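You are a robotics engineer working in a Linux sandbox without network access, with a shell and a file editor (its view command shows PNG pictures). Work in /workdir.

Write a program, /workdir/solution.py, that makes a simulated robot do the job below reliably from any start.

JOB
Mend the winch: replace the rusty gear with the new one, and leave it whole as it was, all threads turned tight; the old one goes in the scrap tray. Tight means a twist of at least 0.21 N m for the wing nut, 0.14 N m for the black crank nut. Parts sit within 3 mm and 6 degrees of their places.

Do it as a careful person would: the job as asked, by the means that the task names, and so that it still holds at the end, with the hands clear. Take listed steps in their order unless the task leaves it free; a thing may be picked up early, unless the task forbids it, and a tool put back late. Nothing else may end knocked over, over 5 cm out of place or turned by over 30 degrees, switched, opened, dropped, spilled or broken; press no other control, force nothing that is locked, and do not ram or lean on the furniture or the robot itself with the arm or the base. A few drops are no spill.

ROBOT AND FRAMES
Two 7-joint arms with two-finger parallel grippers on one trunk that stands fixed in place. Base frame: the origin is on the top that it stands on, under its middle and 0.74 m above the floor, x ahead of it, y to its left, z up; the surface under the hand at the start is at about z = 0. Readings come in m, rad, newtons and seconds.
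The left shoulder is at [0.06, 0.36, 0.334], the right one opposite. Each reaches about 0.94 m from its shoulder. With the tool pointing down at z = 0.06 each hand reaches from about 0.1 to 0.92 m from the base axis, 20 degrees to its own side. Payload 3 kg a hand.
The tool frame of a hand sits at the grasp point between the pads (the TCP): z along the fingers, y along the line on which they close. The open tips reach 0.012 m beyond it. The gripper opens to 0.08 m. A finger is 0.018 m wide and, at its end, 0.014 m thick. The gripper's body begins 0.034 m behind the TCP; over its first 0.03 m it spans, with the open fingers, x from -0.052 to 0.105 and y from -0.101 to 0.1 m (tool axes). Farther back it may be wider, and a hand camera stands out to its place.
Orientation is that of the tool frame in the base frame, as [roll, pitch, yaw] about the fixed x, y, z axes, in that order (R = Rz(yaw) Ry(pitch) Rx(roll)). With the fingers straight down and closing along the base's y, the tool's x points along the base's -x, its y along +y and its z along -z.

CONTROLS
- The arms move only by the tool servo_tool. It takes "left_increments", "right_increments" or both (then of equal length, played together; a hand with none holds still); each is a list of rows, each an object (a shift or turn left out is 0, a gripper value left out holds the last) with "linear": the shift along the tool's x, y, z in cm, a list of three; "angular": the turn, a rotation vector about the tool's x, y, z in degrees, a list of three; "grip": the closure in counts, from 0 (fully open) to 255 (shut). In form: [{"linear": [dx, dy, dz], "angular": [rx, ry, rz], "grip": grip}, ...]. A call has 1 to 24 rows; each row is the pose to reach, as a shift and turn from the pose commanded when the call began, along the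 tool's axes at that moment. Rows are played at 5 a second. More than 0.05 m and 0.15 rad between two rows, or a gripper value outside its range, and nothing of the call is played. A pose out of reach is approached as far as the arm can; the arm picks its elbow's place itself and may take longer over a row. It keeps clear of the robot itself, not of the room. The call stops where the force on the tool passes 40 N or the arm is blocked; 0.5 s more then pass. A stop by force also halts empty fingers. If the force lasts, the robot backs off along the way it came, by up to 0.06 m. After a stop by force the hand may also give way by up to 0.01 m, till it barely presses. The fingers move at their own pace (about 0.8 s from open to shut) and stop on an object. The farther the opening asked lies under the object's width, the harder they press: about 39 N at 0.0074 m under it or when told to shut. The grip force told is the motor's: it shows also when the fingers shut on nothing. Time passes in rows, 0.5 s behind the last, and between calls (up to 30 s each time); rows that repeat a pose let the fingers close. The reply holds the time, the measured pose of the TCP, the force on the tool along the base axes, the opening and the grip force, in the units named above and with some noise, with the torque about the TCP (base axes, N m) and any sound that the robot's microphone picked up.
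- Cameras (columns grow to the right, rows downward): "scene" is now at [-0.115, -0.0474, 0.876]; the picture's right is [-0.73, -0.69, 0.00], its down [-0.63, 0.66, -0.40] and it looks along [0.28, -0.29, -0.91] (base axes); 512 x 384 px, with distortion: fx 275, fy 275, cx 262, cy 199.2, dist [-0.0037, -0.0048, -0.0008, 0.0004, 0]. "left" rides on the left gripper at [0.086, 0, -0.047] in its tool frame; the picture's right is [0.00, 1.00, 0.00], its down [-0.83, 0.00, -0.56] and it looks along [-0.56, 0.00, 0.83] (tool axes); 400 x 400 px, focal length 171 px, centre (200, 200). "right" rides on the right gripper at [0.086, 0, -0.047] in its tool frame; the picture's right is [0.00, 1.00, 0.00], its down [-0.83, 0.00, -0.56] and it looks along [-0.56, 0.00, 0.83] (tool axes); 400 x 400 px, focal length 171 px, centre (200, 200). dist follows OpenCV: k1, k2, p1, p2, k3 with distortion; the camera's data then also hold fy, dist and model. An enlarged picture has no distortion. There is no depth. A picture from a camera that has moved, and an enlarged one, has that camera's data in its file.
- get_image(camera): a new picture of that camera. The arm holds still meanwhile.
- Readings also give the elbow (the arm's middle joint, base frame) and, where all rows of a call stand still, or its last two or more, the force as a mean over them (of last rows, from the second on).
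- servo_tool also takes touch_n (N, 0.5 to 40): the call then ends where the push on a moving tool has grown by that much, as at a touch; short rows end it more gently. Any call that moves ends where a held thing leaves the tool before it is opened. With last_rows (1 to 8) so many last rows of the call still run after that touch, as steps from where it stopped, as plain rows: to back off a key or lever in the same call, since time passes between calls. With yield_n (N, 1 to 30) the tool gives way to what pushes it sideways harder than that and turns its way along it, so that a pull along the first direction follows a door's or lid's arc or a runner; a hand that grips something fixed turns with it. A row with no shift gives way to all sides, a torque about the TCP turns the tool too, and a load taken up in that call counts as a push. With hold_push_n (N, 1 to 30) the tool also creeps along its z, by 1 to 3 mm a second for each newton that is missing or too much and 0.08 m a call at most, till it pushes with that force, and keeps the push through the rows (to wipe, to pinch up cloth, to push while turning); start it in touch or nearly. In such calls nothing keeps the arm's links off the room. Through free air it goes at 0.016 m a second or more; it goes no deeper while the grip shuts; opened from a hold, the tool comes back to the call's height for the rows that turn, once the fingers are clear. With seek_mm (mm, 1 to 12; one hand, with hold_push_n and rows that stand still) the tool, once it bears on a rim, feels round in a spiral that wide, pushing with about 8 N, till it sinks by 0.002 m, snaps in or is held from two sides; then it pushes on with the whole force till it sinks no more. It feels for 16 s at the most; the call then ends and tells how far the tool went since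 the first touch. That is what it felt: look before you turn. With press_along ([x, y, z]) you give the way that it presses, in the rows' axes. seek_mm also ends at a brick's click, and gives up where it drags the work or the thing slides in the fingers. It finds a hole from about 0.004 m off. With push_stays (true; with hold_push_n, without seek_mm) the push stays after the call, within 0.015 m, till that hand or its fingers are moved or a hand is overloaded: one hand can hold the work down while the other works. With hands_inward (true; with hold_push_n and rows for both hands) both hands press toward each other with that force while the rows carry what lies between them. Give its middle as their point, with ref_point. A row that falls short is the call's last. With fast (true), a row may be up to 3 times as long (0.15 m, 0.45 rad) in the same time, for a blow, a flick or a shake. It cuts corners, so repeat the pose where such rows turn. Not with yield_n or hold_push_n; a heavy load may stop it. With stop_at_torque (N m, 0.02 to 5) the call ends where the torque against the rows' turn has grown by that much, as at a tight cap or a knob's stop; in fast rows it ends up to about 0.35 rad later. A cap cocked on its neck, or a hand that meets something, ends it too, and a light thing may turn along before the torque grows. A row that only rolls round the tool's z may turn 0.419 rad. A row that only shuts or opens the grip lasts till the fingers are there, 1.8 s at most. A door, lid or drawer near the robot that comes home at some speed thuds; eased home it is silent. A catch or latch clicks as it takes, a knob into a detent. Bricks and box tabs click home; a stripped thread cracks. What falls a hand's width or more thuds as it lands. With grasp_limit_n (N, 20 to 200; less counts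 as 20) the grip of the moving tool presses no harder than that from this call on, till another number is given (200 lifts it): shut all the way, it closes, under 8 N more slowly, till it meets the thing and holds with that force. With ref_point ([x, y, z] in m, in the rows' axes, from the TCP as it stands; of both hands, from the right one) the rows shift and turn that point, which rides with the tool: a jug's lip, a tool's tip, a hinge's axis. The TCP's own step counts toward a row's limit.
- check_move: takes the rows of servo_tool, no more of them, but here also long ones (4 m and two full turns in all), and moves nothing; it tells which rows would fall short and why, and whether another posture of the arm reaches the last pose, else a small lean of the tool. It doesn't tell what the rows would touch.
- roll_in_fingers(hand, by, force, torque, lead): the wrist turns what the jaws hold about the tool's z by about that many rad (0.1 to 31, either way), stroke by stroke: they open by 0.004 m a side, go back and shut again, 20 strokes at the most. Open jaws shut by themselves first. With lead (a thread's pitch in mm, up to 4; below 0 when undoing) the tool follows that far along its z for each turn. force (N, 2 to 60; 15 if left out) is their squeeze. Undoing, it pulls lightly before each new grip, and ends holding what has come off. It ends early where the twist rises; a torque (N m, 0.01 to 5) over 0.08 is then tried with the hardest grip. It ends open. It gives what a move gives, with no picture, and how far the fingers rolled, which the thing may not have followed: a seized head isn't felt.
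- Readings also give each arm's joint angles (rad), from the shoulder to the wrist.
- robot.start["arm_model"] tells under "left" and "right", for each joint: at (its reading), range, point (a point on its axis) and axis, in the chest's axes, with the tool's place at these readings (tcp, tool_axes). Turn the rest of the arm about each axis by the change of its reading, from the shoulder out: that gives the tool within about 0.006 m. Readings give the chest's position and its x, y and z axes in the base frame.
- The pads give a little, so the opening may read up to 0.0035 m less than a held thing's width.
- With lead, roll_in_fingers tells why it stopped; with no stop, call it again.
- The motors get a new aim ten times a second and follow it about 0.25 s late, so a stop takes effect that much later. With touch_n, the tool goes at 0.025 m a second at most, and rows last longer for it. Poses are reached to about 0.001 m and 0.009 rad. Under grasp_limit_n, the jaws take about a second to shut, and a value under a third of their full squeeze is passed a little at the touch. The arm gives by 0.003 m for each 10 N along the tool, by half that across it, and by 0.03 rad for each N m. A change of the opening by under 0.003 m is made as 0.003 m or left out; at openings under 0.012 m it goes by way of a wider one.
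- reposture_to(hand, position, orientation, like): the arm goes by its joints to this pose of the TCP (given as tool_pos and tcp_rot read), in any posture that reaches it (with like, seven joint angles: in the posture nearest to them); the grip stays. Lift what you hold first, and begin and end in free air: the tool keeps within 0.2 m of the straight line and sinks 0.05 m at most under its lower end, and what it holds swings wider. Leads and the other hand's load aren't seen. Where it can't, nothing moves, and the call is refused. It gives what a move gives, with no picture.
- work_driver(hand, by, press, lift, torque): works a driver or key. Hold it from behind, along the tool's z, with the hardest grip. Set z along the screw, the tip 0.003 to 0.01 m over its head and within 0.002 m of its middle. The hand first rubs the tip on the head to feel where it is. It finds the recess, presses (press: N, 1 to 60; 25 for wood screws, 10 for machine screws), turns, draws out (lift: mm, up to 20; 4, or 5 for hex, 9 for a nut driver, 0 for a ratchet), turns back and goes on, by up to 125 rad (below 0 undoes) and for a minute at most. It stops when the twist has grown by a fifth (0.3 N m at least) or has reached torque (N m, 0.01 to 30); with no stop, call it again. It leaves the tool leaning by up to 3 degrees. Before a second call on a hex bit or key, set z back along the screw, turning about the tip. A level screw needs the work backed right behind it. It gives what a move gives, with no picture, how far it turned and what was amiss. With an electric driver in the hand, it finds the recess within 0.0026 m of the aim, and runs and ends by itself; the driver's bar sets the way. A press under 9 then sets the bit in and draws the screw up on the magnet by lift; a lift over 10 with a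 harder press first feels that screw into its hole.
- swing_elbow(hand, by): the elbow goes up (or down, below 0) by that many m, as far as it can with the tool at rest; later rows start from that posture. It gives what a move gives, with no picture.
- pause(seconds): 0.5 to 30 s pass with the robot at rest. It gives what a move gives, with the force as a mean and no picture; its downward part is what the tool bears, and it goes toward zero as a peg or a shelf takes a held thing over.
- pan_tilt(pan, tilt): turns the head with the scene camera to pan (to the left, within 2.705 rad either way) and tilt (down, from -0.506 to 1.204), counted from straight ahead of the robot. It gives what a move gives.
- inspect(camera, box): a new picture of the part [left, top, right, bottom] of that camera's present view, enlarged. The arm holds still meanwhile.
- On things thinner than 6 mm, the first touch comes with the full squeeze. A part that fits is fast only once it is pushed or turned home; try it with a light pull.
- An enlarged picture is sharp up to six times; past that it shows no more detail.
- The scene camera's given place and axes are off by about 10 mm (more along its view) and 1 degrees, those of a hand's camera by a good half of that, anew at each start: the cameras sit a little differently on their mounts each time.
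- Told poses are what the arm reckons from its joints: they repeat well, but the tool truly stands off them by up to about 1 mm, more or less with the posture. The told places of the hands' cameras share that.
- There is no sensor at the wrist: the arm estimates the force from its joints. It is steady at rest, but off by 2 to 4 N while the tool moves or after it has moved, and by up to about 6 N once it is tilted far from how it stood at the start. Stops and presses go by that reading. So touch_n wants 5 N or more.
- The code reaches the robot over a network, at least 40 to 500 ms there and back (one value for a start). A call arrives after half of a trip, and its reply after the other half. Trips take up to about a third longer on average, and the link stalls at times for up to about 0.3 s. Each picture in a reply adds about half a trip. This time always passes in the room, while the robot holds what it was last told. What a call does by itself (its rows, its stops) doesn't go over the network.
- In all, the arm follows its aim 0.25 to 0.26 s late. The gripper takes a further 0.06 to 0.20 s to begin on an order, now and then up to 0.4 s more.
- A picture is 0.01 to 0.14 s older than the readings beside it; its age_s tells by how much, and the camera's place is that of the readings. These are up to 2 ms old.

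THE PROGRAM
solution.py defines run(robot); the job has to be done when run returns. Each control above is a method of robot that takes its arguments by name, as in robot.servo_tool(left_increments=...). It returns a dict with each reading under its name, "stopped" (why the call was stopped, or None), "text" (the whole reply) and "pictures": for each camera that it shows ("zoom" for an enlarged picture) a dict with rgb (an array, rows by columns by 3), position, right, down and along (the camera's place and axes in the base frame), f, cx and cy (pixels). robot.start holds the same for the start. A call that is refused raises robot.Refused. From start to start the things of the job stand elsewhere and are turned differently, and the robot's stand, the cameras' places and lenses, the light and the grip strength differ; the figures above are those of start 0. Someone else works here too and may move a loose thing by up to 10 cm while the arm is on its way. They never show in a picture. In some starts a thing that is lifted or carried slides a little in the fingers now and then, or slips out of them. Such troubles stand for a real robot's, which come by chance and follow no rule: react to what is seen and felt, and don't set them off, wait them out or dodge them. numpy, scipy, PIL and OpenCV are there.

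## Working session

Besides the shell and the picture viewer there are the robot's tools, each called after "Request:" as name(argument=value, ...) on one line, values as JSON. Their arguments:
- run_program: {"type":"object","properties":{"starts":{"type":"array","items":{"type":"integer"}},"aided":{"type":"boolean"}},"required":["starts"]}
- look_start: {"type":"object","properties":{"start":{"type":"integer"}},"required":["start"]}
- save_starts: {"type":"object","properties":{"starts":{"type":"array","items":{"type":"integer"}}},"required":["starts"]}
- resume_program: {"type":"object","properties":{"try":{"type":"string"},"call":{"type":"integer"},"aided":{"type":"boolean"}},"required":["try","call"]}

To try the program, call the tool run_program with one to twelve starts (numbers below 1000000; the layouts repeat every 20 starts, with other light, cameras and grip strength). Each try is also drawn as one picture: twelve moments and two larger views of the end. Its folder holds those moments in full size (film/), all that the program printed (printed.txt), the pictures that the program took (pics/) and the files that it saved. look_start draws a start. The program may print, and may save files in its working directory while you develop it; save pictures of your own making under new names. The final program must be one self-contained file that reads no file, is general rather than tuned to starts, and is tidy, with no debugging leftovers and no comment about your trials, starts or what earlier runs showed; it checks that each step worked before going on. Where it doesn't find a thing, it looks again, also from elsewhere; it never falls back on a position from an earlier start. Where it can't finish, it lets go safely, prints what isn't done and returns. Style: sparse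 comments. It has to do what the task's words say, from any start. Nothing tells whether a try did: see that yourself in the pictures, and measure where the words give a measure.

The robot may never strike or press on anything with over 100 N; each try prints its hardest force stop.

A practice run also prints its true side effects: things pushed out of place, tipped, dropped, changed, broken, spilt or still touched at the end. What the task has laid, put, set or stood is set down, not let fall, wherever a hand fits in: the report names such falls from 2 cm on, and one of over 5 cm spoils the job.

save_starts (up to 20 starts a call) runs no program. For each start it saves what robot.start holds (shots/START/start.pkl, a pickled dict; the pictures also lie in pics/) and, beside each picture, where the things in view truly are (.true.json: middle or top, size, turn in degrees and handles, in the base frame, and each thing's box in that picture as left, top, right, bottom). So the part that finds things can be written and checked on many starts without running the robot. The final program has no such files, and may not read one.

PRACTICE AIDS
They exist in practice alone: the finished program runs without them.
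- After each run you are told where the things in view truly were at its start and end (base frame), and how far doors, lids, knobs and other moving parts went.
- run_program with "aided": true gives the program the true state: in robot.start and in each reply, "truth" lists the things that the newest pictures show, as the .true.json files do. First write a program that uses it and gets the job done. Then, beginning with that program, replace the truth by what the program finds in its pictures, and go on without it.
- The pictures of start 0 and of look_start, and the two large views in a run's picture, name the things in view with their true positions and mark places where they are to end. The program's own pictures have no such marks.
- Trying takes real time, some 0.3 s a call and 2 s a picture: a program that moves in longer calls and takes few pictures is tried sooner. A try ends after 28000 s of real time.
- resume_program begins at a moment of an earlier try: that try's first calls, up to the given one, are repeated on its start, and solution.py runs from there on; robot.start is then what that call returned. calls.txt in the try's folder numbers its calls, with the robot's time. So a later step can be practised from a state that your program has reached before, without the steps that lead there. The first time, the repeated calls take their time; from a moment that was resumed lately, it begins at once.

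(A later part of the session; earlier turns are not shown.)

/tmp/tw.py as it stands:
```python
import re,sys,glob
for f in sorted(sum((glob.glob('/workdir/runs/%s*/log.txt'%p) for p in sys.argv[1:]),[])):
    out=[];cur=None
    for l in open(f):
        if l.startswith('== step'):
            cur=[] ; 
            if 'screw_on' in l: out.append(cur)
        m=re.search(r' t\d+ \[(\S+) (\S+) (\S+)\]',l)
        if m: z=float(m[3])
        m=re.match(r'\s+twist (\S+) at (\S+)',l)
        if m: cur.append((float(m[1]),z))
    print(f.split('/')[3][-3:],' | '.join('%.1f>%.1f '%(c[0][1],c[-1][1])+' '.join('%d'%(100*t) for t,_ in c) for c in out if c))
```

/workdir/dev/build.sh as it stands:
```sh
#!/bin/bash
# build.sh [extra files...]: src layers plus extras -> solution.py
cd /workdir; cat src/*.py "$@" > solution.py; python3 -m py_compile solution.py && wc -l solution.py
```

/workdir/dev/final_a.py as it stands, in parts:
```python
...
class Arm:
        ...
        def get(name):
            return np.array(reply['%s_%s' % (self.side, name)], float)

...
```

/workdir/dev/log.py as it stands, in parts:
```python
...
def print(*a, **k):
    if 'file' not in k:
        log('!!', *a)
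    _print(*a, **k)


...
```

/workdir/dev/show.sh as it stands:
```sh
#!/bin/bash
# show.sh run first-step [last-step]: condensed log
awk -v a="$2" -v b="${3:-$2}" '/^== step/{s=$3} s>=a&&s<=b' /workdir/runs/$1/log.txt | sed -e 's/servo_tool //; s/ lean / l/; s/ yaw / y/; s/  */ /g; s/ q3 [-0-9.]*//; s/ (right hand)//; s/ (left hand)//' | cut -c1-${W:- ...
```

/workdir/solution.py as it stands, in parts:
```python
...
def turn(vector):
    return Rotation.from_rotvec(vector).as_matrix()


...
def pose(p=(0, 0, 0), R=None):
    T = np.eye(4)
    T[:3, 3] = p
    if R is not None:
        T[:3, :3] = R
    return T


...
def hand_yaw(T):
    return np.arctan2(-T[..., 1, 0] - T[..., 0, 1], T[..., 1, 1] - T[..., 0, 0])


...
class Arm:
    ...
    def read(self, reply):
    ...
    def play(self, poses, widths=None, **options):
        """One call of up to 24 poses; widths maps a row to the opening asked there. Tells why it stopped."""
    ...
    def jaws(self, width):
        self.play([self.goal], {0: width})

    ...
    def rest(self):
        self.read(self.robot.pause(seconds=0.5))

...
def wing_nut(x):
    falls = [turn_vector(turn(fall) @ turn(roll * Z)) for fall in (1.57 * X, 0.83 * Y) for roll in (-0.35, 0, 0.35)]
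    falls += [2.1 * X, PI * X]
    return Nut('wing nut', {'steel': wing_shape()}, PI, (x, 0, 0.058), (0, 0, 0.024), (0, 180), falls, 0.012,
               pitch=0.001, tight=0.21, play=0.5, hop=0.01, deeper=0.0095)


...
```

```bash
cd /workdir && head -3 runs/081_start318/calls.txt | cut -c1-200; tail -3 runs/081_start318/calls.txt | cut -c1-200; grep -n -i -E 'crack|sound|strip|stopped' runs/081_start318/calls.txt | cut -c1-160 | tail -20; ls runs | grep -E 'start(18|38|118|138|158|178|218|238|258|278|298)$'; python3 /tmp/tw.py 070_start278 | cut -c1-300
```

```text
1 1.1 s swing_elbow
2 2.2 s swing_elbow
3 4.0 s servo_tool
1043 1794.0 s servo_tool
1044 1796.1 s servo_tool
1045 1798.6 s servo_tool
015_start18
017_start18
021_start18
030_start138
031_start138
034_start158
035_start178
040_start218
043_start218
044_start218
049_start238
051_start238
053_start238
055_start238
056_start238
057_start238
058_start238
059_start238
070_start278
079_start298
080_start298
278 82.1>82.5 2 21 1 -1 -1 8 28 0 0 0 -3 50 | 82.2>81.9 4 0 15 0 -1 0 40 40 51 | 116.1>115.9 28 30 17 28 47
```

View /workdir/runs/081_start318/film.png

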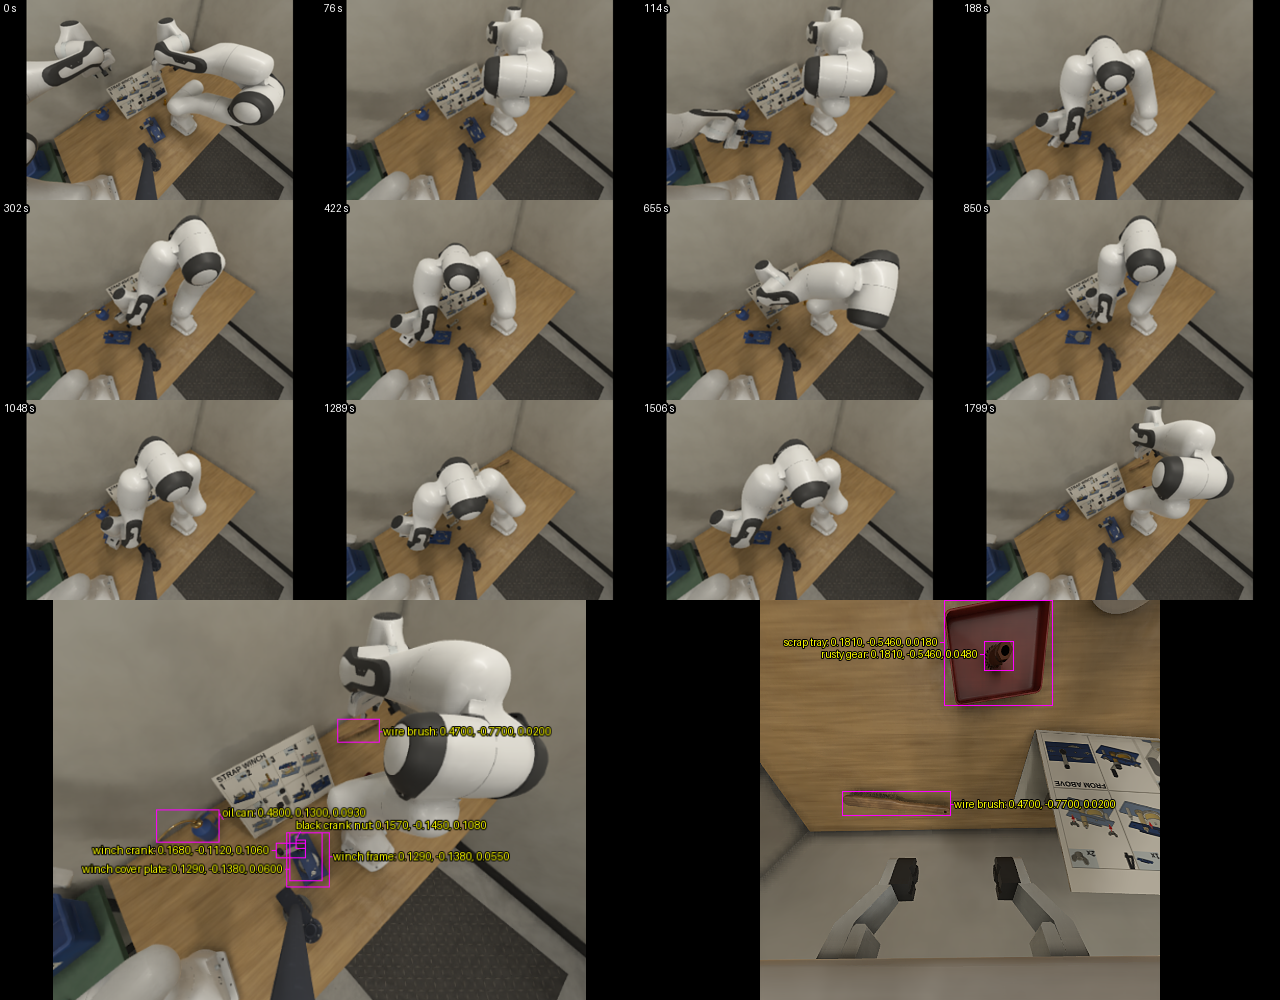

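```bash
cd /workdir && dev/build.sh dev/log.py
```

```text
2216 solution.py
```

Request:
run_program(starts=[318], aided=true)

```text
start 318: the program ran to its end; ended at 1691 s after 945 calls; force stops 0; side effects: none; picture: runs/082_start318/film.png
truly, at the start (base frame, m): winch frame middle [0.121, -0.142, 0.055], turned -10.0 degrees; new gear middle [0.236, -0.359, 0.044], turned 143.0 degrees; winch cover plate middle [0.121, -0.142, 0.06], turned -10.0 degrees; winch crank middle [0.156, -0.113, 0.106], turned -10.0 degrees; wing nut middle [0.196, -0.156, 0.067], turned -10.0 degrees; black crank nut middle [0.15, -0.148, 0.108], turned -10.0 degrees; rusty gear middle [0.15, -0.147, 0.056], turned -10.0 degrees; winch scrap top [0.181, -0.546, 0.004], turned -83.0 degrees; leaflet middle [0.413, -0.246, 0.133], turned -95.0 degrees; scrap tray middle [0.181, -0.546, 0.018], turned -83.0 degrees; oil can middle [0.48, 0.13, 0.093], turned -75.0 degrees
truly, at the end (base frame, m): winch frame middle [0.124, -0.142, 0.055], turned -11.0 degrees; new gear middle [0.153, -0.148, 0.056], turned 49.0 degrees; winch cover plate middle [0.125, -0.142, 0.06], turned -11.0 degrees; winch crank middle [0.16, -0.114, 0.106], turned -12.0 degrees; wing nut middle [0.05, -0.128, 0.067], turned 110.0 degrees; wing nut middle [0.199, -0.157, 0.067], turned 100.0 degrees; black crank nut middle [0.153, -0.148, 0.108], turned -9.0 degrees; rusty gear middle [0.199, -0.565, 0.048], turned -143.0 degrees; winch scrap top [0.181, -0.546, 0.004], turned -83.0 degrees; scrap tray middle [0.181, -0.546, 0.018], turned -83.0 degrees; wire brush middle [0.47, -0.77, 0.02], turned -98.0 degrees; oil can middle [0.48, 0.13, 0.093], turned -75.0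 degrees
The wing nut is tight: 0.58 N m.
The wing nut is tight: 0.53 N m.
The black nut is tight: 0.31 N m.
Trying again: the winch is not where it was
The winch is mended.
steps 17
```

```bash
cd /workdir && python3 /tmp/tw.py 082; W=150 dev/show.sh 082_start318 15 16 | grep -vE '> twist|match|swing_elbow' | tail -75 | cut -c1-140
```

```text
318 82.9>82.8 7 1 0 1 31 0 1 0 4 42 57 | 82.5>81.7 9 0 0 -4 17 9 0 0 0 36 28 37 53 | 115.9>115.7 22 19 22 41 35 33 40 38 37 30 33 31 31
 #874 right=1 t1549 [277.1 123.2 115.6] y-171.6 l0.1 f[-1. 1. -3.] tq 0.14 w 29.1 q7 -2.03 q2 0.32 ey -0.21
 #875 right=1 t1550 [277.0 123.2 115.6] y-173.7 l0.1 f[ 0. -1. -2.] tq 0.53 w 29.1 q7 -2.00 q2 0.32 ey -0.21
 #877 right=1 t1552 [277.0 123.1 115.9] y-174.4 l0.1 f[-0. 0. -2.] tq 0.21 w 47.1 q7 -1.98 q2 0.32 ey -0.21
 twist 0.30 at -15
 #879 right=1 t1555 [277.0 123.2 115.9] y-174.4 l0.1 f[-0. 0. -2.] tq 0.19 w 29.1 q7 -1.98 q2 0.32 ey -0.21
 #880 right=1 t1556 [276.9 123.1 115.9] y-176.7 l0.1 f[-1. -2. -1.] tq 0.65 w 29.1 q7 -1.95 q2 0.32 ey -0.21
 #882 right=1 t1558 [276.9 123.2 115.8] y-177.2 l0.1 f[-0. -1. -1.] tq 0.31 w 47.1 q7 -1.94 q2 0.32 ey -0.21
 twist 0.33 at -18
 #884 right=1 t1560 [276.9 123.2 115.8] y-177.2 l0.1 f[-0. -1. -1.] tq 0.31 w 29.1 q7 -1.94 q2 0.32 ey -0.21
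 #885 right=1 t1561 [276.9 123.2 115.8] y-179.7 l0.1 f[-1. -2. -1.] tq 0.44 w 29.1 q7 -1.90 q2 0.32 ey -0.21
 #887 right=1 t1564 [276.9 123.2 115.8] y179.8 l0.1 f[-1. -1. -2.] tq 0.12 w 47.1 q7 -1.89 q2 0.32 ey -0.21
 twist 0.31 at -21
 #889 right=1 t1566 [276.9 123.2 115.8] y179.8 l0.1 f[-1. -1. -2.] tq 0.12 w 29.1 q7 -1.89 q2 0.32 ey -0.21
 #890 right=1 t1567 [276.8 123.2 115.8] y177.6 l0.1 f[-1. -1. -2.] tq 0.43 w 29.1 q7 -1.85 q2 0.32 ey -0.21
 #892 right=1 t1570 [276.8 123.1 115.7] y177.0 l0.2 f[-0. -1. -2.] tq 0.11 w 46.9 q7 -1.84 q2 0.32 ey -0.21
 twist 0.31 at -24
 #894 right=2 t1572 [276.2 123.0 146.3] y177.1 l0.2 f[-0. 1. -2.] tq -0.04 w 46.9 q7 -1.86 q2 0.25 ey -0.23
!! The black nut is tight: 0.31 N m.
== step 16 put_back after call 894
 > slide_winch 
 > plan_slide 
 #895 right=7 t1575 [283.7 -60.8 165.7] y148.0 l0.3 f[ 0. 0. -2.] tq -0.02 w 46.9 q7 -1.71 q2 -0.20 ey -0.34
 #896 right=8 t1577 [347.2 -215.7 257.7] y104.8 l0.1 f[-2. -0. -1.] tq 0.02 w 46.9 q7 -1.36 q2 -0.63 ey -0.41
 #897 right=9 t1580 [369.2 -448.3 272.6] y45.5 l0.3 f[ 1. -0. -1.] tq 0.19 w 46.9 q7 -0.95 q2 -0.67 ey -0.37
 #898 right=10 t1582 [305.7 -610.9 330.2] y-0.7 l0.3 f[-0. 0. -1.] tq 0.09 w 46.9 q7 -0.61 q2 -0.65 ey -0.32
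 T new gear [0.276, 0.124, 0.056] y107.0 t0 z0.012
 T winch crank [0.251, 0.148, 0.106] y45.0 t2 z0.08
 T black crank nut [0.276, 0.124, 0.108] y49.0 t0 z0.1
 #900 check_move left_=22 every row is in reach
 plan ('left', '[83.0 0.0 59.0] y180.0 l28.6', '[121.0 -144.7 -0.0] yaw -10.4 lean 0.0')
 > grasp left winch 
 #901 left_=16 t1588 [314.5 162.9 144.5] y-134.0 l28.6 f[3. 2. 1.] tq 0.21 w 59.5 q7 -2.24 q2 -0.29 ey 0.41
 #904 inspect camer=left box=[63, 74, 287, 298]
 T wing nut [0.204, 0.048, 0.067] y167.0 t0 z0.058 & [0.309, 0.158, 0.067] y157.0 t0 z0.058
 #905 left_=1 t1592 [313.6 163.9 144.5] y-134.4 l28.6 f[3. 2. 1.] tq 0.26 w 59.5 q7 -2.33 q2 -0.23 ey 0.39
 #906 left_=3 t1594 [314.4 163.9 83.2] y-134.4 l28.6 f[ 4. 2. -2.] tq 0.25 w 59.5 q7 -2.67 q2 0.06 ey 0.30
 #908 inspect camer=left box=[30, 122, 308, 400]
 #909 left_=1 t1597 [313.9 163.6 83.3] y-133.9 l28.6 f[ 3. 3. -2.] tq 0.25 w 59.5 q7 -2.66 q2 0.05 ey 0.30
 #910 left_=7 touch=8 t1599 [314.2 163.7 59.3] y-133.9 l28.6 f[ 2. 2. -1.] tq 0.26 w 59.5 q7 -2.79 q2 0.17 ey 0.27
 #911 left_=1 t1601 [314.0 163.8 59.3] y-133.9 l28.6 f[2. 2. 1.] tq 0.10 w 46.0 q7 -2.79 q2 0.17 ey 0.27
 #912 left_=24 t1606 [234.8 81.9 59.1] y-133.6 l28.4 f[13. 16. -0.] tq 0.08 w 46.0 q7 -2.70 q2 0.14 ey 0.25
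 #913 left_=24 t1612 [158.0 -4.5 58.7] y-135.4 l28.4 f[ 6. 15. -1.] tq 0.45 w 46.0 q7 -2.57 q2 0.20 ey 0.22
 #914 left_=24 t1617 [205.6 -111.3 57.9] y-175.6 l28.7 f[ 5. 12. -0.] tq 0.21 w 46.0 q7 -2.57 q2 0.46 ey 0.15
 #915 left_=9 t1620 [204.4 -157.0 58.1] y169.2 l28.7 f[ 7. 10. -1.] tq 0.00 w 46.0 q7 -2.62 q2 0.58 ey 0.13
 #916 left_=1 t1621 [204.4 -157.0 58.1] y169.2 l28.7 f[ 2. 2. -1.] tq 0.24 w 59.9 q7 -2.62 q2 0.58 ey 0.13
 #917 left_=1 t1622 [202.3 -159.8 88.9] y169.7 l28.6 f[ 4. -0. -2.] tq 0.22 w 59.9 q7 -2.58 q2 0.52 ey 0.14
 #919 inspect camer=left box=[23, 115, 304, 396]
 T winch frame [0.124, -0.142, 0.055] y-11.0 t0 z0.0
 T new gear [0.153, -0.148, 0.056] y49.0 t0 z0.012
 T winch cover plate [0.125, -0.142, 0.06] y-11.0 t0 z0.054
 T winch crank [0.16, -0.114, 0.106] y-12.0 t2 z0.08
 T wing nut [0.05, -0.128, 0.067] y110.0 t0 z0.058 & [0.199, -0.157, 0.067] y100.0 t0 z0.058
 T black crank nut [0.153, -0.148, 0.108] y-9.0 t0 z0.1
!! Trying again: the winch is not where it was
 > recover
 #920 left_=1 t1626 [202.4 -159.8 88.5] y169.7 l28.7 f[ 4. 0. -2.] tq 0.22 w 65.9 q7 -2.58 q2 0.52 ey 0.14
 #921 left_=3 t1628 [201.9 -159.5 155.3] y169.7 l28.7 f[ 3. 0. -3.] tq 0.08 w 65.9 q7 -2.50 q2 0.38 ey 0.17
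 #922 left_=4 t1629 [201.9 -159.8 155.0] y169.5 l0.3 f[ 3. 0. -1.] tq 0.20 w 65.9 q7 -2.14 q2 0.26 ey 0.20
 > find winch
 #923 left_=10 t1632 [164.1 -115.2 198.7] y-122.6 l0.1 f[ 2. 2. -3.] tq 0.00 w 65.9 q7 -0.80 q2 0.02 ey 0.27
 > guesses left winch 0.1200
 #925 inspect camer=left box=[16, 0, 343, 327]
 #927 inspect camer=left box=[21, 22, 347, 348]
 #929 inspect camer=left box=[0, 10, 389, 399]
 #931 inspect camer=left box=[0, 0, 399, 399]
 #932 left_=14 t1647 [165.0 -115.3 198.8] y-25.0 l0.1 f[ 2. 1. -1.] tq 0.00 w 65.9 q7 0.90 q2 0.02 ey 0.27
 > second_look left winch 
 #934 inspect camer=left box=[60, 11, 292, 243]
 second 0.62 [124.3 -141.5 0.0] y-10.8 l0.0
 > second_look left winch 
 #936 inspect camer=left box=[60, 11, 292, 243]
 second 0.62 [124.3 -141.4 0.0] y-10.7 l0.0
 > second_look left winch 
 #938 inspect camer=left box=[60, 11, 292, 243]
 second 0.63 [124.3 -141.6 0.0] y-10.7 l0.0
```

```bash
cd /workdir && python3 - <<'E'
L=[l.split() for l in open('runs/081_start318/calls.txt')]
s=''.join({'servo_tool':'s','pause':'p','inspect':'i','swing_elbow':'w','check_move':'c','get_image':'g'}.get(l[3],'?') for l in L)
for k in range(500,len(s),100): print(k+1,s[k:k+100])
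E
```

```text
501 pisssswspisssssspisspisssssspispissssssssssssssssssssssswssssssspspsspspsspspsspspsspspsspspsspspssp
601 spsspspsspspsspspscsswswswspisspisssssspispissssssssssssssssssssssssssssspspsspspsspspsspspsspspssps
701 psspspsspspsspspsspspsspspsspspsspspsspspsspspsspspsspspsspspsspspsspspsspspsspspsspspsspspsspspssps
801 psspspsspspsspspsspspsssspissssspspsspspsspspsspspsssspisspisssssspispissssssswspisspisspissssspispi
901 ssssssssssssssssssssssssssssspspsspspsspspsspspsspspsspspsspspsspspsspspsspspsspspsspspsspspsspspssp
1001 spsspspsspspsssswswcspisspisssssssswspiwsssss
```

```bash
cd /workdir && cat src/*.py > solution.py && cat >> solution.py <<'E'


def run(robot):
    arm = Arm.__new__(Arm)
    arm.robot, arm.side, arm.held = robot, 'right', None
    arm.read(robot.start)
    arm.goal, nut = arm.at, wing_nut(0)
    print('at', arm.at[:3, 3].round(4), 'width', arm.width)
    for k in range(3):
        arm.jaws(nut.driving)
        arm.play([arm.goal @ pose(R=turn(0.015 * Z))])
        arm.rest()
        loaded = arm.twist
        arm.jaws(nut.opening + 0.007)
        arm.rest()
        print('twist %.2f' % (loaded - arm.twist), 'yaw %.1f' % math.degrees(hand_yaw(arm.at)))
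E
```

```text
(no output)
```

Request:
resume_program(try="081_start318", call=851, aided=true)

```text
start 318: the program ran to its end; ended at 1496 s after 15 calls; force stops 1, the hardest at 40 N; side effects: none; picture: runs/083_start318/film.png
truly, at the start (base frame, m): winch frame middle [0.121, -0.142, 0.055], turned -10.0 degrees; new gear middle [0.236, -0.359, 0.044], turned 143.0 degrees; winch cover plate middle [0.121, -0.142, 0.06], turned -10.0 degrees; winch crank middle [0.156, -0.113, 0.106], turned -10.0 degrees; wing nut middle [0.196, -0.156, 0.067], turned -10.0 degrees; black crank nut middle [0.15, -0.148, 0.108], turned -10.0 degrees; rusty gear middle [0.15, -0.147, 0.056], turned -10.0 degrees; winch scrap top [0.181, -0.546, 0.004], turned -83.0 degrees; leaflet middle [0.413, -0.246, 0.133], turned -95.0 degrees; scrap tray middle [0.181, -0.546, 0.018], turned -83.0 degrees; oil can middle [0.48, 0.13, 0.093], turned -75.0 degrees
truly, at the end (base frame, m): winch frame middle [0.256, 0.101, 0.055], turned 46.0 degrees; new gear middle [0.276, 0.122, 0.056], turned -133.0 degrees; winch cover plate middle [0.256, 0.102, 0.06], turned 46.0 degrees; winch crank middle [0.271, -0.044, 0.024], turned 0.0 degrees; wing nut middle [0.203, 0.047, 0.067], turned 176.0 degrees; wing nut middle [0.309, 0.155, 0.067], turned 9.0 degrees; black crank nut middle [0.211, -0.059, 0.008], turned -31.0 degrees; oil can middle [0.48, 0.13, 0.093], turned -75.0 degrees; leaflet middle [0.413, -0.246, 0.133], turned -95.0 degrees
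at [0.309  0.1546 0.112 ] width 0.0209
twist 0.00 yaw 153.2
twist 0.07 yaw 152.2
twist 0.00 yaw 151.2
```

```bash
cd /workdir && tail -16 solution.py | head -5 && ls -la dev/final_a.py
```

```text
def run(robot):
    arm = Arm.__new__(Arm)
    arm.robot, arm.side, arm.held = robot, 'right', None
-rw-r--r-- 1 agent agent 100027 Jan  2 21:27 dev/final_a.py
```

Request:
resume_program(try="081_start318", call=850, aided=true)

```text
start 318: the program ran to its end; ended at 1495 s after 15 calls; force stops 1, the hardest at 40 N; side effects: none; picture: runs/084_start318/film.png
truly, at the start (base frame, m): winch frame middle [0.121, -0.142, 0.055], turned -10.0 degrees; new gear middle [0.236, -0.359, 0.044], turned 143.0 degrees; winch cover plate middle [0.121, -0.142, 0.06], turned -10.0 degrees; winch crank middle [0.156, -0.113, 0.106], turned -10.0 degrees; wing nut middle [0.196, -0.156, 0.067], turned -10.0 degrees; black crank nut middle [0.15, -0.148, 0.108], turned -10.0 degrees; rusty gear middle [0.15, -0.147, 0.056], turned -10.0 degrees; winch scrap top [0.181, -0.546, 0.004], turned -83.0 degrees; leaflet middle [0.413, -0.246, 0.133], turned -95.0 degrees; scrap tray middle [0.181, -0.546, 0.018], turned -83.0 degrees; oil can middle [0.48, 0.13, 0.093], turned -75.0 degrees
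truly, at the end (base frame, m): winch frame middle [0.256, 0.101, 0.055], turned 46.0 degrees; new gear middle [0.276, 0.122, 0.056], turned -133.0 degrees; winch cover plate middle [0.256, 0.102, 0.06], turned 46.0 degrees; winch crank middle [0.271, -0.044, 0.024], turned 0.0 degrees; wing nut middle [0.203, 0.047, 0.067], turned 176.0 degrees; wing nut middle [0.309, 0.155, 0.067], turned 6.0 degrees; black crank nut middle [0.211, -0.059, 0.008], turned -31.0 degrees; oil can middle [0.48, 0.13, 0.093], turned -75.0 degrees; leaflet middle [0.413, -0.246, 0.133], turned -95.0 degrees
at [0.3087 0.1546 0.0828] width 0.0209
twist 0.28 yaw 152.9
twist 0.52 yaw 152.0
twist 0.42 yaw 152.2
```

```bash
cd /workdir && dev/build.sh && cmp solution.py dev/final_a.py && cmp solution.py runs/081_start312/solution.py && echo identical
```

```text
2003 solution.py
identical
```

Request:
run_program(starts=[324,325,326,327,328,329,330,331,332,334,337,338])

```text
start 324: the program ran to its end; ended at 1393 s after 791 calls; force stops 0; side effects: none; picture: runs/085_start324/film.png
truly, at the start (base frame, m): winch frame middle [0.263, 0.213, 0.055], turned -107.0 degrees; new gear middle [0.321, 0.057, 0.044], turned 31.0 degrees; winch cover plate middle [0.263, 0.213, 0.06], turned -107.0 degrees; winch crank middle [0.288, 0.175, 0.106], turned -107.0 degrees; wing nut middle [0.286, 0.286, 0.067], turned -107.0 degrees; wing nut middle [0.24, 0.141, 0.067], turned -107.0 degrees; black crank nut middle [0.254, 0.185, 0.108], turned -107.0 degrees; winch scrap top [0.263, -0.165, 0.004], turned -174.0 degrees; leaflet middle [0.473, 0.249, 0.133], turned -94.0 degrees; oil can middle [0.63, 0.58, 0.093], turned -75.0 degrees
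truly, at the end (base frame, m): winch frame middle [0.25, 0.214, 0.055], turned -102.0 degrees; new gear middle [0.244, 0.186, 0.056], turned 78.0 degrees; winch cover plate middle [0.25, 0.215, 0.06], turned -102.0 degrees; winch crank middle [0.278, 0.178, 0.106], turned -104.0 degrees; wing nut middle [0.266, 0.288, 0.067], turned -18.0 degrees; wing nut middle [0.234, 0.14, 0.067], turned -30.0 degrees; black crank nut middle [0.244, 0.186, 0.108], turned -100.0 degrees; rusty gear middle [0.283, -0.147, 0.048], turned -114.0 degrees; winch scrap top [0.263, -0.165, 0.004], turned -174.0 degrees; wire brush middle [0.62, -0.32, 0.02], turned -98.0 degrees; scrap tray middle [0.263, -0.165, 0.018], turned -174.0 degrees; oil can middle [0.63, 0.58, 0.093], turned -75.0 degrees
The wing nut is tight: 0.46 N m.
The wing nut is tight: 0.89 N m.
The black nut is tight: 0.52 N m.
The winch is mended.

start 325: the program ran to its end; ended at 1283 s after 740 calls; force stops 0; side effects: none; picture: runs/085_start325/film.png
truly, at the start (base frame, m): winch frame middle [0.337, 0.196, 0.055], turned -95.0 degrees; new gear middle [0.358, 0.058, 0.044], turned 88.0 degrees; winch cover plate middle [0.337, 0.196, 0.06], turned -95.0 degrees; winch crank middle [0.37, 0.164, 0.106], turned -95.0 degrees; wing nut middle [0.343, 0.272, 0.067], turned -95.0 degrees; wing nut middle [0.331, 0.12, 0.067], turned -95.0 degrees; black crank nut middle [0.334, 0.167, 0.108], turned -95.0 degrees; rusty gear middle [0.335, 0.167, 0.056], turned -95.0 degrees; winch scrap top [0.291, -0.176, 0.004], turned -85.0 degrees; leaflet middle [0.557, 0.156, 0.133], turned -86.0 degrees; oil can middle [0.63, 0.58, 0.093], turned -75.0 degrees; scrap tray middle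 [0.291, -0.176, 0.018], turned -85.0 degrees
truly, at the end (base frame, m): winch frame middle [0.337, 0.195, 0.055], turned -94.0 degrees; new gear middle [0.334, 0.167, 0.056], turned 88.0 degrees; winch cover plate middle [0.337, 0.196, 0.06], turned -94.0 degrees; winch crank middle [0.369, 0.165, 0.106], turned -93.0 degrees; wing nut middle [0.342, 0.271, 0.067], turned -23.0 degrees; wing nut middle [0.331, 0.12, 0.067], turned -117.0 degrees; black crank nut middle [0.334, 0.166, 0.108], turned 83.0 degrees; rusty gear middle [0.305, -0.175, 0.048], turned -115.0 degrees; winch scrap top [0.291, -0.176, 0.004], turned -85.0 degrees; wire brush middle [0.62, -0.32, 0.02], turned -98.0 degrees; scrap tray middle [0.291, -0.176, 0.018], turned -85.0 degrees; oil can middle [0.63, 0.58, 0.093], turned -75.0 degrees
Trying again: the cover plate is not where it was
The wing nut is tight: 0.77 N m.
The wing nut is tight: 0.44 N m.
The black nut is tight: 0.59 N m.
The winch is mended.

start 326: the program ran to its end; ended at 1332 s after 801 calls; force stops 0; side effects: none; picture: runs/085_start326/film.png
truly, at the start (base frame, m): winch frame middle [0.212, -0.198, 0.055], turned -115.0 degrees; new gear middle [0.437, -0.259, 0.044], turned -150.0 degrees; winch cover plate middle [0.212, -0.198, 0.06], turned -115.0 degrees; winch crank middle [0.232, -0.239, 0.106], turned -115.0 degrees; black crank nut middle [0.2, -0.224, 0.108], turned -115.0 degrees; winch scrap top [0.328, -0.464, 0.004], turned -132.0 degrees; leaflet middle [0.617, -0.241, 0.133], turned -89.0 degrees; scrap tray middle [0.328, -0.464, 0.018], turned -132.0 degrees; oil can middle [0.63, 0.18, 0.093], turned -75.0 degrees; wire brush middle [0.62, -0.72,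 0.02], turned -98.0 degrees
truly, at the end (base frame, m): winch frame middle [0.215, -0.196, 0.055], turned -115.0 degrees; new gear middle [0.203, -0.222, 0.056], turned -115.0 degrees; winch cover plate middle [0.216, -0.196, 0.06], turned -115.0 degrees; winch crank middle [0.235, -0.237, 0.106], turned -116.0 degrees; wing nut middle [0.247, -0.127, 0.067], turned -58.0 degrees; black crank nut middle [0.203, -0.222, 0.108], turned -108.0 degrees; rusty gear middle [0.355, -0.457, 0.048], turned 169.0 degrees; winch scrap top [0.328, -0.464, 0.004], turned -132.0 degrees; scrap tray middle [0.328, -0.464, 0.018], turned -132.0 degrees; oil can middle [0.63, 0.18, 0.093], turned -75.0 degrees
The wing nut is tight: 0.82 N m.
Trying again: the wing nut slipped out of the fingers
The wing nut is tight: 0.74 N m.
The black nut is tight: 0.65 N m.
The winch is mended.

start 327: the program ran to its end; ended at 1527 s after 730 calls; force stops 0; side effects: none; picture: runs/085_start327/film.png
truly, at the start (base frame, m): winch frame middle [0.324, 0.105, 0.055], turned -76.0 degrees; new gear middle [0.181, -0.246, 0.044], turned -129.0 degrees; winch cover plate middle [0.324, 0.105, 0.06], turned -76.0 degrees; winch crank middle [0.365, 0.085, 0.106], turned -76.0 degrees; wing nut middle [0.306, 0.179, 0.067], turned -76.0 degrees; black crank nut middle [0.331, 0.077, 0.108], turned -76.0 degrees; winch scrap top [0.317, -0.123, 0.004], turned 164.0 degrees; leaflet middle [0.556, -0.039, 0.133], turned -83.0 degrees; oil can middle [0.63, 0.38, 0.093], turned -75.0 degrees
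truly, at the end (base frame, m): winch frame middle [0.323, 0.104, 0.055], turned -77.0 degrees; new gear middle [0.33, 0.076, 0.056], turned 163.0 degrees; winch cover plate middle [0.324, 0.104, 0.06], turned -77.0 degrees; winch crank middle [0.364, 0.084, 0.106], turned -78.0 degrees; wing nut middle [0.306, 0.178, 0.067], turned -47.0 degrees; wing nut middle [0.341, 0.03, 0.067], turned -30.0 degrees; black crank nut middle [0.33, 0.076, 0.108], turned -76.0 degrees; rusty gear middle [0.318, -0.123, 0.048], turned -76.0 degrees; winch scrap top [0.317, -0.123, 0.004], turned 164.0 degrees; oil can middle [0.63, 0.38, 0.093], turned -75.0 degrees; wire brush middle [0.62, -0.52, 0.02], turned -98.0 degrees
Trying again: the wing nut slipped out of the fingers
The wing nut is tight: 0.59 N m.
The wing nut is tight: 0.56 N m.
The black nut is tight: 0.66 N m.
The winch is mended.

start 328: the program ran to its end; ended at 691 s after 440 calls; force stops 0; side effects: none; picture: runs/085_start328/film.png
truly, at the start (base frame, m): winch frame middle [0.316, -0.208, 0.055], turned -95.0 degrees; new gear middle [0.185, -0.333, 0.044], turned 71.0 degrees; winch cover plate middle [0.316, -0.207, 0.06], turned -95.0 degrees; winch crank middle [0.349, -0.239, 0.106], turned -95.0 degrees; wing nut middle [0.322, -0.132, 0.067], turned -95.0 degrees; wing nut middle [0.309, -0.283, 0.067], turned -95.0 degrees; black crank nut middle [0.313, -0.236, 0.108], turned -95.0 degrees; rusty gear middle [0.314, -0.236, 0.056], turned -95.0 degrees; winch scrap top [0.367, -0.605, 0.004], turned -118.0 degrees; scrap tray middle [0.367, -0.605, 0.018], turned -118.0 degrees; oil can middle [0.58, 0.18, 0.093], turned -75.0 degrees; leaflet middle [0.528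, -0.206, 0.133], turned -90.0 degrees; wire brush middle [0.57, -0.72, 0.02], turned -98.0 degrees
truly, at the end (base frame, m): winch frame middle [0.316, -0.207, 0.055], turned -95.0 degrees; new gear middle [0.185, -0.333, 0.044], turned 71.0 degrees; winch cover plate middle [0.43, 0.139, 0.006], turned -60.0 degrees; winch crank middle [0.2, -0.138, 0.024], turned -120.0 degrees; wing nut middle [0.33, 0.08, 0.01], turned -90.0 degrees; wing nut middle [0.21, 0.04, 0.01], turned -120.0 degrees; black crank nut middle [0.29, -0.041, 0.008], turned -149.0 degrees; rusty gear middle [0.37, -0.605, 0.048], turned 152.0 degrees; winch scrap top [0.367, -0.605, 0.004], turned -118.0 degrees; oil can middle [0.58, 0.18, 0.093], turned -75.0 degrees; scrap tray middle [0.367, -0.605, 0.018], turned -118.0 degrees; leaflet middle [0.528, -0.206, 0.133], turned -90.0 degrees; wire brush middle [0.57, -0.72, 0.02], turned -98.0 degrees
Trying again: the left arm fell short
Trying again: the left arm fell short
Trying again: the left arm fell short
Trying again: the left arm fell short
Trying again: the left arm fell short
Trying again: the left arm fell short
Trying again: the left arm fell short
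Trying again: the left arm fell short
Stopped: too many setbacks. Not done: fit the new gear, fit the cover plate, fit the wing nut, fit the wing nut, fit the crank, fit the black nut, put the winch back, clear the hands.

start 329: the program ran to its end; ended at 1449 s after 707 calls; force stops 0; side effects: none; picture: runs/085_start329/film.png
truly, at the start (base frame, m): winch frame middle [0.29, 0.096, 0.055], turned -83.0 degrees; new gear middle [0.148, 0.059, 0.044], turned -73.0 degrees; winch cover plate middle [0.29, 0.096, 0.06], turned -83.0 degrees; winch crank middle [0.329, 0.072, 0.106], turned -83.0 degrees; wing nut middle [0.28, 0.172, 0.067], turned -83.0 degrees; black crank nut middle [0.294, 0.067, 0.108], turned -83.0 degrees; winch scrap top [0.182, -0.165, 0.004], turned -3.0 degrees; oil can middle [0.58, 0.43, 0.093], turned -75.0 degrees; leaflet middle [0.52, -0.038, 0.133], turned -86.0 degrees
truly, at the end (base frame, m): winch frame middle [0.288, 0.095, 0.055], turned -83.0 degrees; new gear middle [0.291, 0.067, 0.056], turned -80.0 degrees; winch cover plate middle [0.288, 0.096, 0.06], turned -82.0 degrees; winch crank middle [0.326, 0.073, 0.106], turned -81.0 degrees; wing nut middle [0.298, 0.02, 0.067], turned -20.0 degrees; black crank nut middle [0.292, 0.066, 0.108], turned -88.0 degrees; rusty gear middle [0.205, -0.151, 0.048], turned -123.0 degrees; winch scrap top [0.182, -0.165, 0.004], turned -3.0 degrees; wire brush middle [0.57, -0.47, 0.02], turned -98.0 degrees
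The wing nut is tight: 0.53 N m.
The wing nut is tight: 0.53 N m.
The black nut is tight: 0.47 N m.
The winch is mended.

start 330: the program ran to its end; ended at 1411 s after 701 calls; force stops 0; side effects: none; picture: runs/085_start330/film.png
truly, at the start (base frame, m): winch frame middle [0.34, 0.05, 0.055], turned -21.0 degrees; new gear middle [0.476, -0.262, 0.044], turned -30.0 degrees; winch cover plate middle [0.34, 0.05, 0.06], turned -21.0 degrees; winch crank middle [0.38, 0.073, 0.106], turned -21.0 degrees; wing nut middle [0.269, 0.078, 0.067], turned -21.0 degrees; wing nut middle [0.411, 0.023, 0.067], turned -21.0 degrees; black crank nut middle [0.367, 0.04, 0.108], turned -21.0 degrees; rusty gear middle [0.367, 0.04, 0.056], turned -21.0 degrees; winch scrap top [0.151, -0.19, 0.004], turned 154.0 degrees; leaflet middle [0.601, 0.009, 0.133], turned -83.0 degrees; oil can middle [0.63, 0.38, 0.093], turned -75.0 degrees
truly, at the end (base frame, m): winch frame middle [0.34, 0.049, 0.055], turned -22.0 degrees; new gear middle [0.366, 0.038, 0.056], turned -19.0 degrees; winch cover plate middle [0.341, 0.049, 0.06], turned -22.0 degrees; winch crank middle [0.378, 0.071, 0.106], turned -20.0 degrees; wing nut middle [0.269, 0.077, 0.067], turned -24.0 degrees; wing nut middle [0.41, 0.021, 0.067], turned -48.0 degrees; black crank nut middle [0.367, 0.038, 0.108], turned -20.0 degrees; rusty gear middle [0.157, -0.177, 0.048], turned -26.0 degrees; winch scrap top [0.151, -0.19, 0.004], turned 154.0 degrees; oil can middle [0.63, 0.38, 0.093], turned -75.0 degrees; wire brush middle [0.62, -0.52, 0.02], turned -98.0 degrees
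The wing nut is tight: 0.73 N m.
The wing nut is tight: 0.74 N m.
The black nut is tight: 0.54 N m.
The winch is mended.

start 331: the program ran to its end; ended at 1515 s after 722 calls; force stops 0; side effects: none; picture: runs/085_start331/film.png
truly, at the start (base frame, m): winch frame middle [0.236, 0.117, 0.055], turned -56.0 degrees; new gear middle [0.408, -0.019, 0.044], turned -113.0 degrees; winch cover plate middle [0.236, 0.117, 0.06], turned -56.0 degrees; winch crank middle [0.281, 0.113, 0.106], turned -56.0 degrees; wing nut middle [0.194, 0.181, 0.067], turned -56.0 degrees; wing nut middle [0.278, 0.054, 0.067], turned -56.0 degrees; black crank nut middle [0.252, 0.093, 0.108], turned -56.0 degrees; winch scrap top [0.233, -0.161, 0.004], turned -38.0 degrees; leaflet middle [0.592, -0.148, 0.133], turned -86.0 degrees; oil can middle [0.63, 0.38, 0.093], turned -75.0 degrees
truly, at the end (base frame, m): winch frame middle [0.238, 0.115, 0.055], turned -57.0 degrees; new gear middle [0.253, 0.09, 0.056], turned -116.0 degrees; winch cover plate middle [0.238, 0.115, 0.06], turned -57.0 degrees; winch crank middle [0.283, 0.109, 0.106], turned -57.0 degrees; wing nut middle [0.197, 0.179, 0.067], turned -9.0 degrees; wing nut middle [0.279, 0.051, 0.067], turned -20.0 degrees; black crank nut middle [0.254, 0.091, 0.108], turned -43.0 degrees; rusty gear middle [0.243, -0.15, 0.048], turned -68.0 degrees; winch scrap top [0.233, -0.161, 0.004], turned -38.0 degrees; oil can middle [0.63, 0.38, 0.093], turned -75.0 degrees; wire brush middle [0.62, -0.52, 0.02], turned -98.0 degrees
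The wing nut is tight: 0.47 N m.
The wing nut is tight: 0.53 N m.
The black nut is tight: 0.48 N m.
The winch is mended.

start 332: the program ran to its end; ended at 1257 s after 719 calls; force stops 1, the hardest at 40 N; side effects: none; picture: runs/085_start332/film.png
truly, at the start (base frame, m): winch frame middle [0.239, 0.015, 0.055], turned -75.0 degrees; new gear middle [0.397, -0.225, 0.044], turned 94.0 degrees; winch cover plate middle [0.239, 0.015, 0.06], turned -75.0 degrees; winch crank middle [0.281, -0.004, 0.106], turned -75.0 degrees; wing nut middle [0.22, 0.088, 0.067], turned -75.0 degrees; wing nut middle [0.259, -0.059, 0.067], turned -75.0 degrees; black crank nut middle [0.247, -0.013, 0.108], turned -75.0 degrees; winch scrap top [0.342, -0.468, 0.004], turned -58.0 degrees; oil can middle [0.63, 0.28, 0.093], turned -75.0 degrees; leaflet middle [0.59, -0.085, 0.133], turned -98.0 degrees; scrap tray middle [0.342, -0.468, 0.018], turned -58.0 degrees
truly, at the end (base frame, m): winch frame middle [0.237, 0.012, 0.055], turned -76.0 degrees; new gear middle [0.244, -0.016, 0.056], turned 105.0 degrees; winch cover plate middle [0.237, 0.011, 0.06], turned -76.0 degrees; winch crank middle [0.278, -0.008, 0.106], turned -76.0 degrees; wing nut middle [0.218, 0.085, 0.067], turned -22.0 degrees; wing nut middle [0.256, -0.062, 0.067], turned -41.0 degrees; black crank nut middle [0.245, -0.016, 0.108], turned -73.0 degrees; rusty gear middle [0.354, -0.461, 0.048], turned -177.0 degrees; winch scrap top [0.342, -0.468, 0.004], turned -58.0 degrees; scrap tray middle [0.342, -0.468, 0.018], turned -58.0 degrees; oil can middle [0.63, 0.28, 0.093], turned -75.0 degrees; wire brush middle [0.62, -0.62, 0.02], turned -98.0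 degrees
The wing nut is tight: 0.63 N m.
The wing nut is tight: 0.92 N m.
The black nut is tight: 0.47 N m.
The winch is mended.

start 334: the program ran to its end; ended at 1330 s after 764 calls; force stops 0; side effects: none; picture: runs/085_start334/film.png
truly, at the start (base frame, m): winch frame middle [0.28, 0.259, 0.055], turned -96.0 degrees; new gear middle [0.279, 0.032, 0.044], turned -66.0 degrees; winch cover plate middle [0.28, 0.259, 0.06], turned -96.0 degrees; winch crank middle [0.312, 0.226, 0.106], turned -96.0 degrees; wing nut middle [0.288, 0.335, 0.067], turned -96.0 degrees; black crank nut middle [0.277, 0.23, 0.108], turned -96.0 degrees; rusty gear middle [0.277, 0.23, 0.056], turned -96.0 degrees; winch scrap top [0.246, -0.18, 0.004], turned -118.0 degrees; leaflet middle [0.545, 0.157, 0.133], turned -99.0 degrees; oil can middle [0.63, 0.58, 0.093], turned -75.0 degrees
truly, at the end (base frame, m): winch frame middle [0.291, 0.262, 0.055], turned -97.0 degrees; new gear middle [0.287, 0.233, 0.056], turned -37.0 degrees; winch cover plate middle [0.291, 0.262, 0.06], turned -96.0 degrees; winch crank middle [0.322, 0.228, 0.106], turned -98.0 degrees; wing nut middle [0.3, 0.337, 0.067], turned -13.0 degrees; wing nut middle [0.283, 0.186, 0.067], turned -41.0 degrees; black crank nut middle [0.288, 0.233, 0.108], turned -84.0 degrees; rusty gear middle [0.269, -0.167, 0.048], turned -118.0 degrees; winch scrap top [0.246, -0.18, 0.004], turned -118.0 degrees; wire brush middle [0.62, -0.32, 0.02], turned -98.0 degrees; scrap tray middle [0.246, -0.18, 0.018], turned -118.0 degrees; oil can middle [0.63, 0.58, 0.093], turned -75.0 degrees
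Trying again: the winch is not where it was
The wing nut is tight: 0.43 N m.
The wing nut is tight: 0.83 N m.
The black nut is tight: 0.49 N m.
The winch is mended.

start 337: the program ran to its end; ended at 522 s after 236 calls; force stops 0; side effects: none; picture: runs/085_start337/film.png
truly, at the start (base frame, m): winch frame middle [0.297, 0.178, 0.055], turned -73.0 degrees; new gear middle [0.429, -0.031, 0.044], turned 134.0 degrees; winch cover plate middle [0.297, 0.178, 0.06], turned -73.0 degrees; winch crank middle [0.339, 0.161, 0.106], turned -73.0 degrees; wing nut middle [0.274, 0.251, 0.067], turned -73.0 degrees; black crank nut middle [0.305, 0.151, 0.108], turned -73.0 degrees; winch scrap top [0.194, -0.086, 0.004], turned -137.0 degrees; leaflet middle [0.585, 0.08, 0.133], turned -86.0 degrees; oil can middle [0.63, 0.48, 0.093], turned -75.0 degrees
truly, at the end (base frame, m): winch frame middle [0.31, 0.146, 0.055], turned -73.0 degrees; new gear middle [0.429, -0.031, 0.044], turned 134.0 degrees; winch cover plate middle [0.31, 0.146, 0.06], turned -73.0 degrees; winch crank middle [0.389, 0.066, 0.056], turned -94.0 degrees; wing nut middle [0.288, 0.219, 0.067], turned -73.0 degrees; wing nut middle [0.332, 0.073, 0.067], turned -73.0 degrees; black crank nut middle [0.33, 0.32, 0.008], turned -147.0 degrees; rusty gear middle [0.318, 0.118, 0.056], turned -72.0 degrees; winch scrap top [0.194, -0.086, 0.004], turned -137.0 degrees; leaflet middle [0.585, 0.08, 0.133], turned -86.0 degrees; scrap tray middle [0.194, -0.086, 0.018], turned -137.0 degrees
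Trying again: the crank slipped out of the fingers
Stopped: the crank is lost. Not done: take the crank off, take the wing nut off, take the wing nut off, take the cover plate off, scrap the rusty gear, fit the new gear, fit the cover plate, fit the wing nut, fit the wing nut, fit the crank, fit the black nut, put the winch back, clear the hands.

start 338: the program ran to its end; ended at 1679 s after 1014 calls; force stops 1, the hardest at 116 N; side effects: none; picture: runs/085_start338/film.png
truly, at the start (base frame, m): winch frame middle [0.121, -0.142, 0.055], turned -10.0 degrees; new gear middle [0.236, -0.359, 0.044], turned 143.0 degrees; winch cover plate middle [0.121, -0.142, 0.06], turned -10.0 degrees; winch crank middle [0.156, -0.113, 0.106], turned -10.0 degrees; wing nut middle [0.047, -0.128, 0.067], turned -10.0 degrees; wing nut middle [0.196, -0.156, 0.067], turned -10.0 degrees; black crank nut middle [0.15, -0.147, 0.108], turned -10.0 degrees; rusty gear middle [0.15, -0.147, 0.056], turned -10.0 degrees; winch scrap top [0.181, -0.545, 0.004], turned -83.0 degrees; oil can middle [0.48, 0.13, 0.093], turned -75.0 degrees; leaflet middle [0.413, -0.246, 0.133], turned -95.0 degrees; scrap tray middle [0.181, -0.545, 0.018], turned -83.0 degrees
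truly, at the end (base frame, m): winch frame middle [0.115, -0.135, 0.055], turned -8.0 degrees; new gear middle [0.143, -0.14, 0.056], turned -128.0 degrees; winch cover plate middle [0.115, -0.135, 0.06], turned -8.0 degrees; winch crank middle [0.149, -0.105, 0.106], turned -9.0 degrees; wing nut middle [0.039, -0.125, 0.067], turned 46.0 degrees; wing nut middle [0.19, -0.146, 0.067], turned 49.0 degrees; black crank nut middle [0.143, -0.139, 0.108], turned -3.0 degrees; rusty gear middle [0.199, -0.566, 0.048], turned 97.0 degrees; winch scrap top [0.181, -0.545, 0.004], turned -83.0 degrees; scrap tray middle [0.181, -0.545, 0.018], turned -83.0 degrees; wire brush middle [0.47, -0.77, 0.02], turned -98.0 degrees; oil can middle [0.48, 0.13, 0.093], turned -75.0 degrees
Trying again: the new gear slipped out of the fingers
Trying again: the new gear slipped out of the fingers
Trying again: the right arm met something on its way
The wing nut is tight: 0.70 N m.
The wing nut is tight: 0.43 N m.
The black nut is tight: 0.46 N m.
The winch is mended.
```

```bash
cd /workdir && cmp solution.py dev/final_a.py; ls runs/085_start338/pics | wc -l; ls runs/085_start338/pics | tail -4; ls runs/085_start337/pics | grep png | tail -30 | tr '\n' ' '; cat runs/085_start338/printed.txt; cat dev/resume.py
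```

```text
190
990_zoom.json
990_zoom.png
998_zoom.json
998_zoom.png
207_zoom.png 210_zoom.png 212_zoom.png 215_zoom.png 218_zoom.png 220_zoom.png 222_zoom.png 224_zoom.png 226_zoom.png 229_zoom.png 231_zoom.png 233_zoom.png 236_zoom.png 238_zoom.png 240_zoom.png 243_zoom.png 245_zoom.png 247_zoom.png 249_zoom.png 252_zoom.png 254_zoom.png 257_zoom.png 259_zoom.png 261_zoom.png 263_zoom.png 266_zoom.png 268_zoom.png 270_zoom.png 272_zoom.png 274_zoom.png Trying again: the new gear slipped out of the fingers
Trying again: the new gear slipped out of the fingers
Trying again: the right arm met something on its way
The wing nut is tight: 0.70 N m.
The wing nut is tight: 0.43 N m.
The black nut is tight: 0.46 N m.
The winch is mended.
"""resume.py run step [extras...]: builds a solution that goes on from that step; prints the call to resume at."""
import sys, re, subprocess
run, step = sys.argv[1], int(sys.argv[2])
call = int(re.search(r'== step %d .*after call (\d+)' % step, open('/workdir/runs/%s/log.txt' % run).read())[1])
open('/tmp/resume_tail.py', 'w').write('\nRESUME = (%r, %d, %d)\n' % (open('/workdir/runs/%s/job%02d.bin' % (run, step), 'rb').read(), step, call))
subprocess.run(['/workdir/dev/build.sh', 'dev/log.py', '/tmp/resume_tail.py'] + sys.argv[3:])
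print('resume', run, 'call', call)
```

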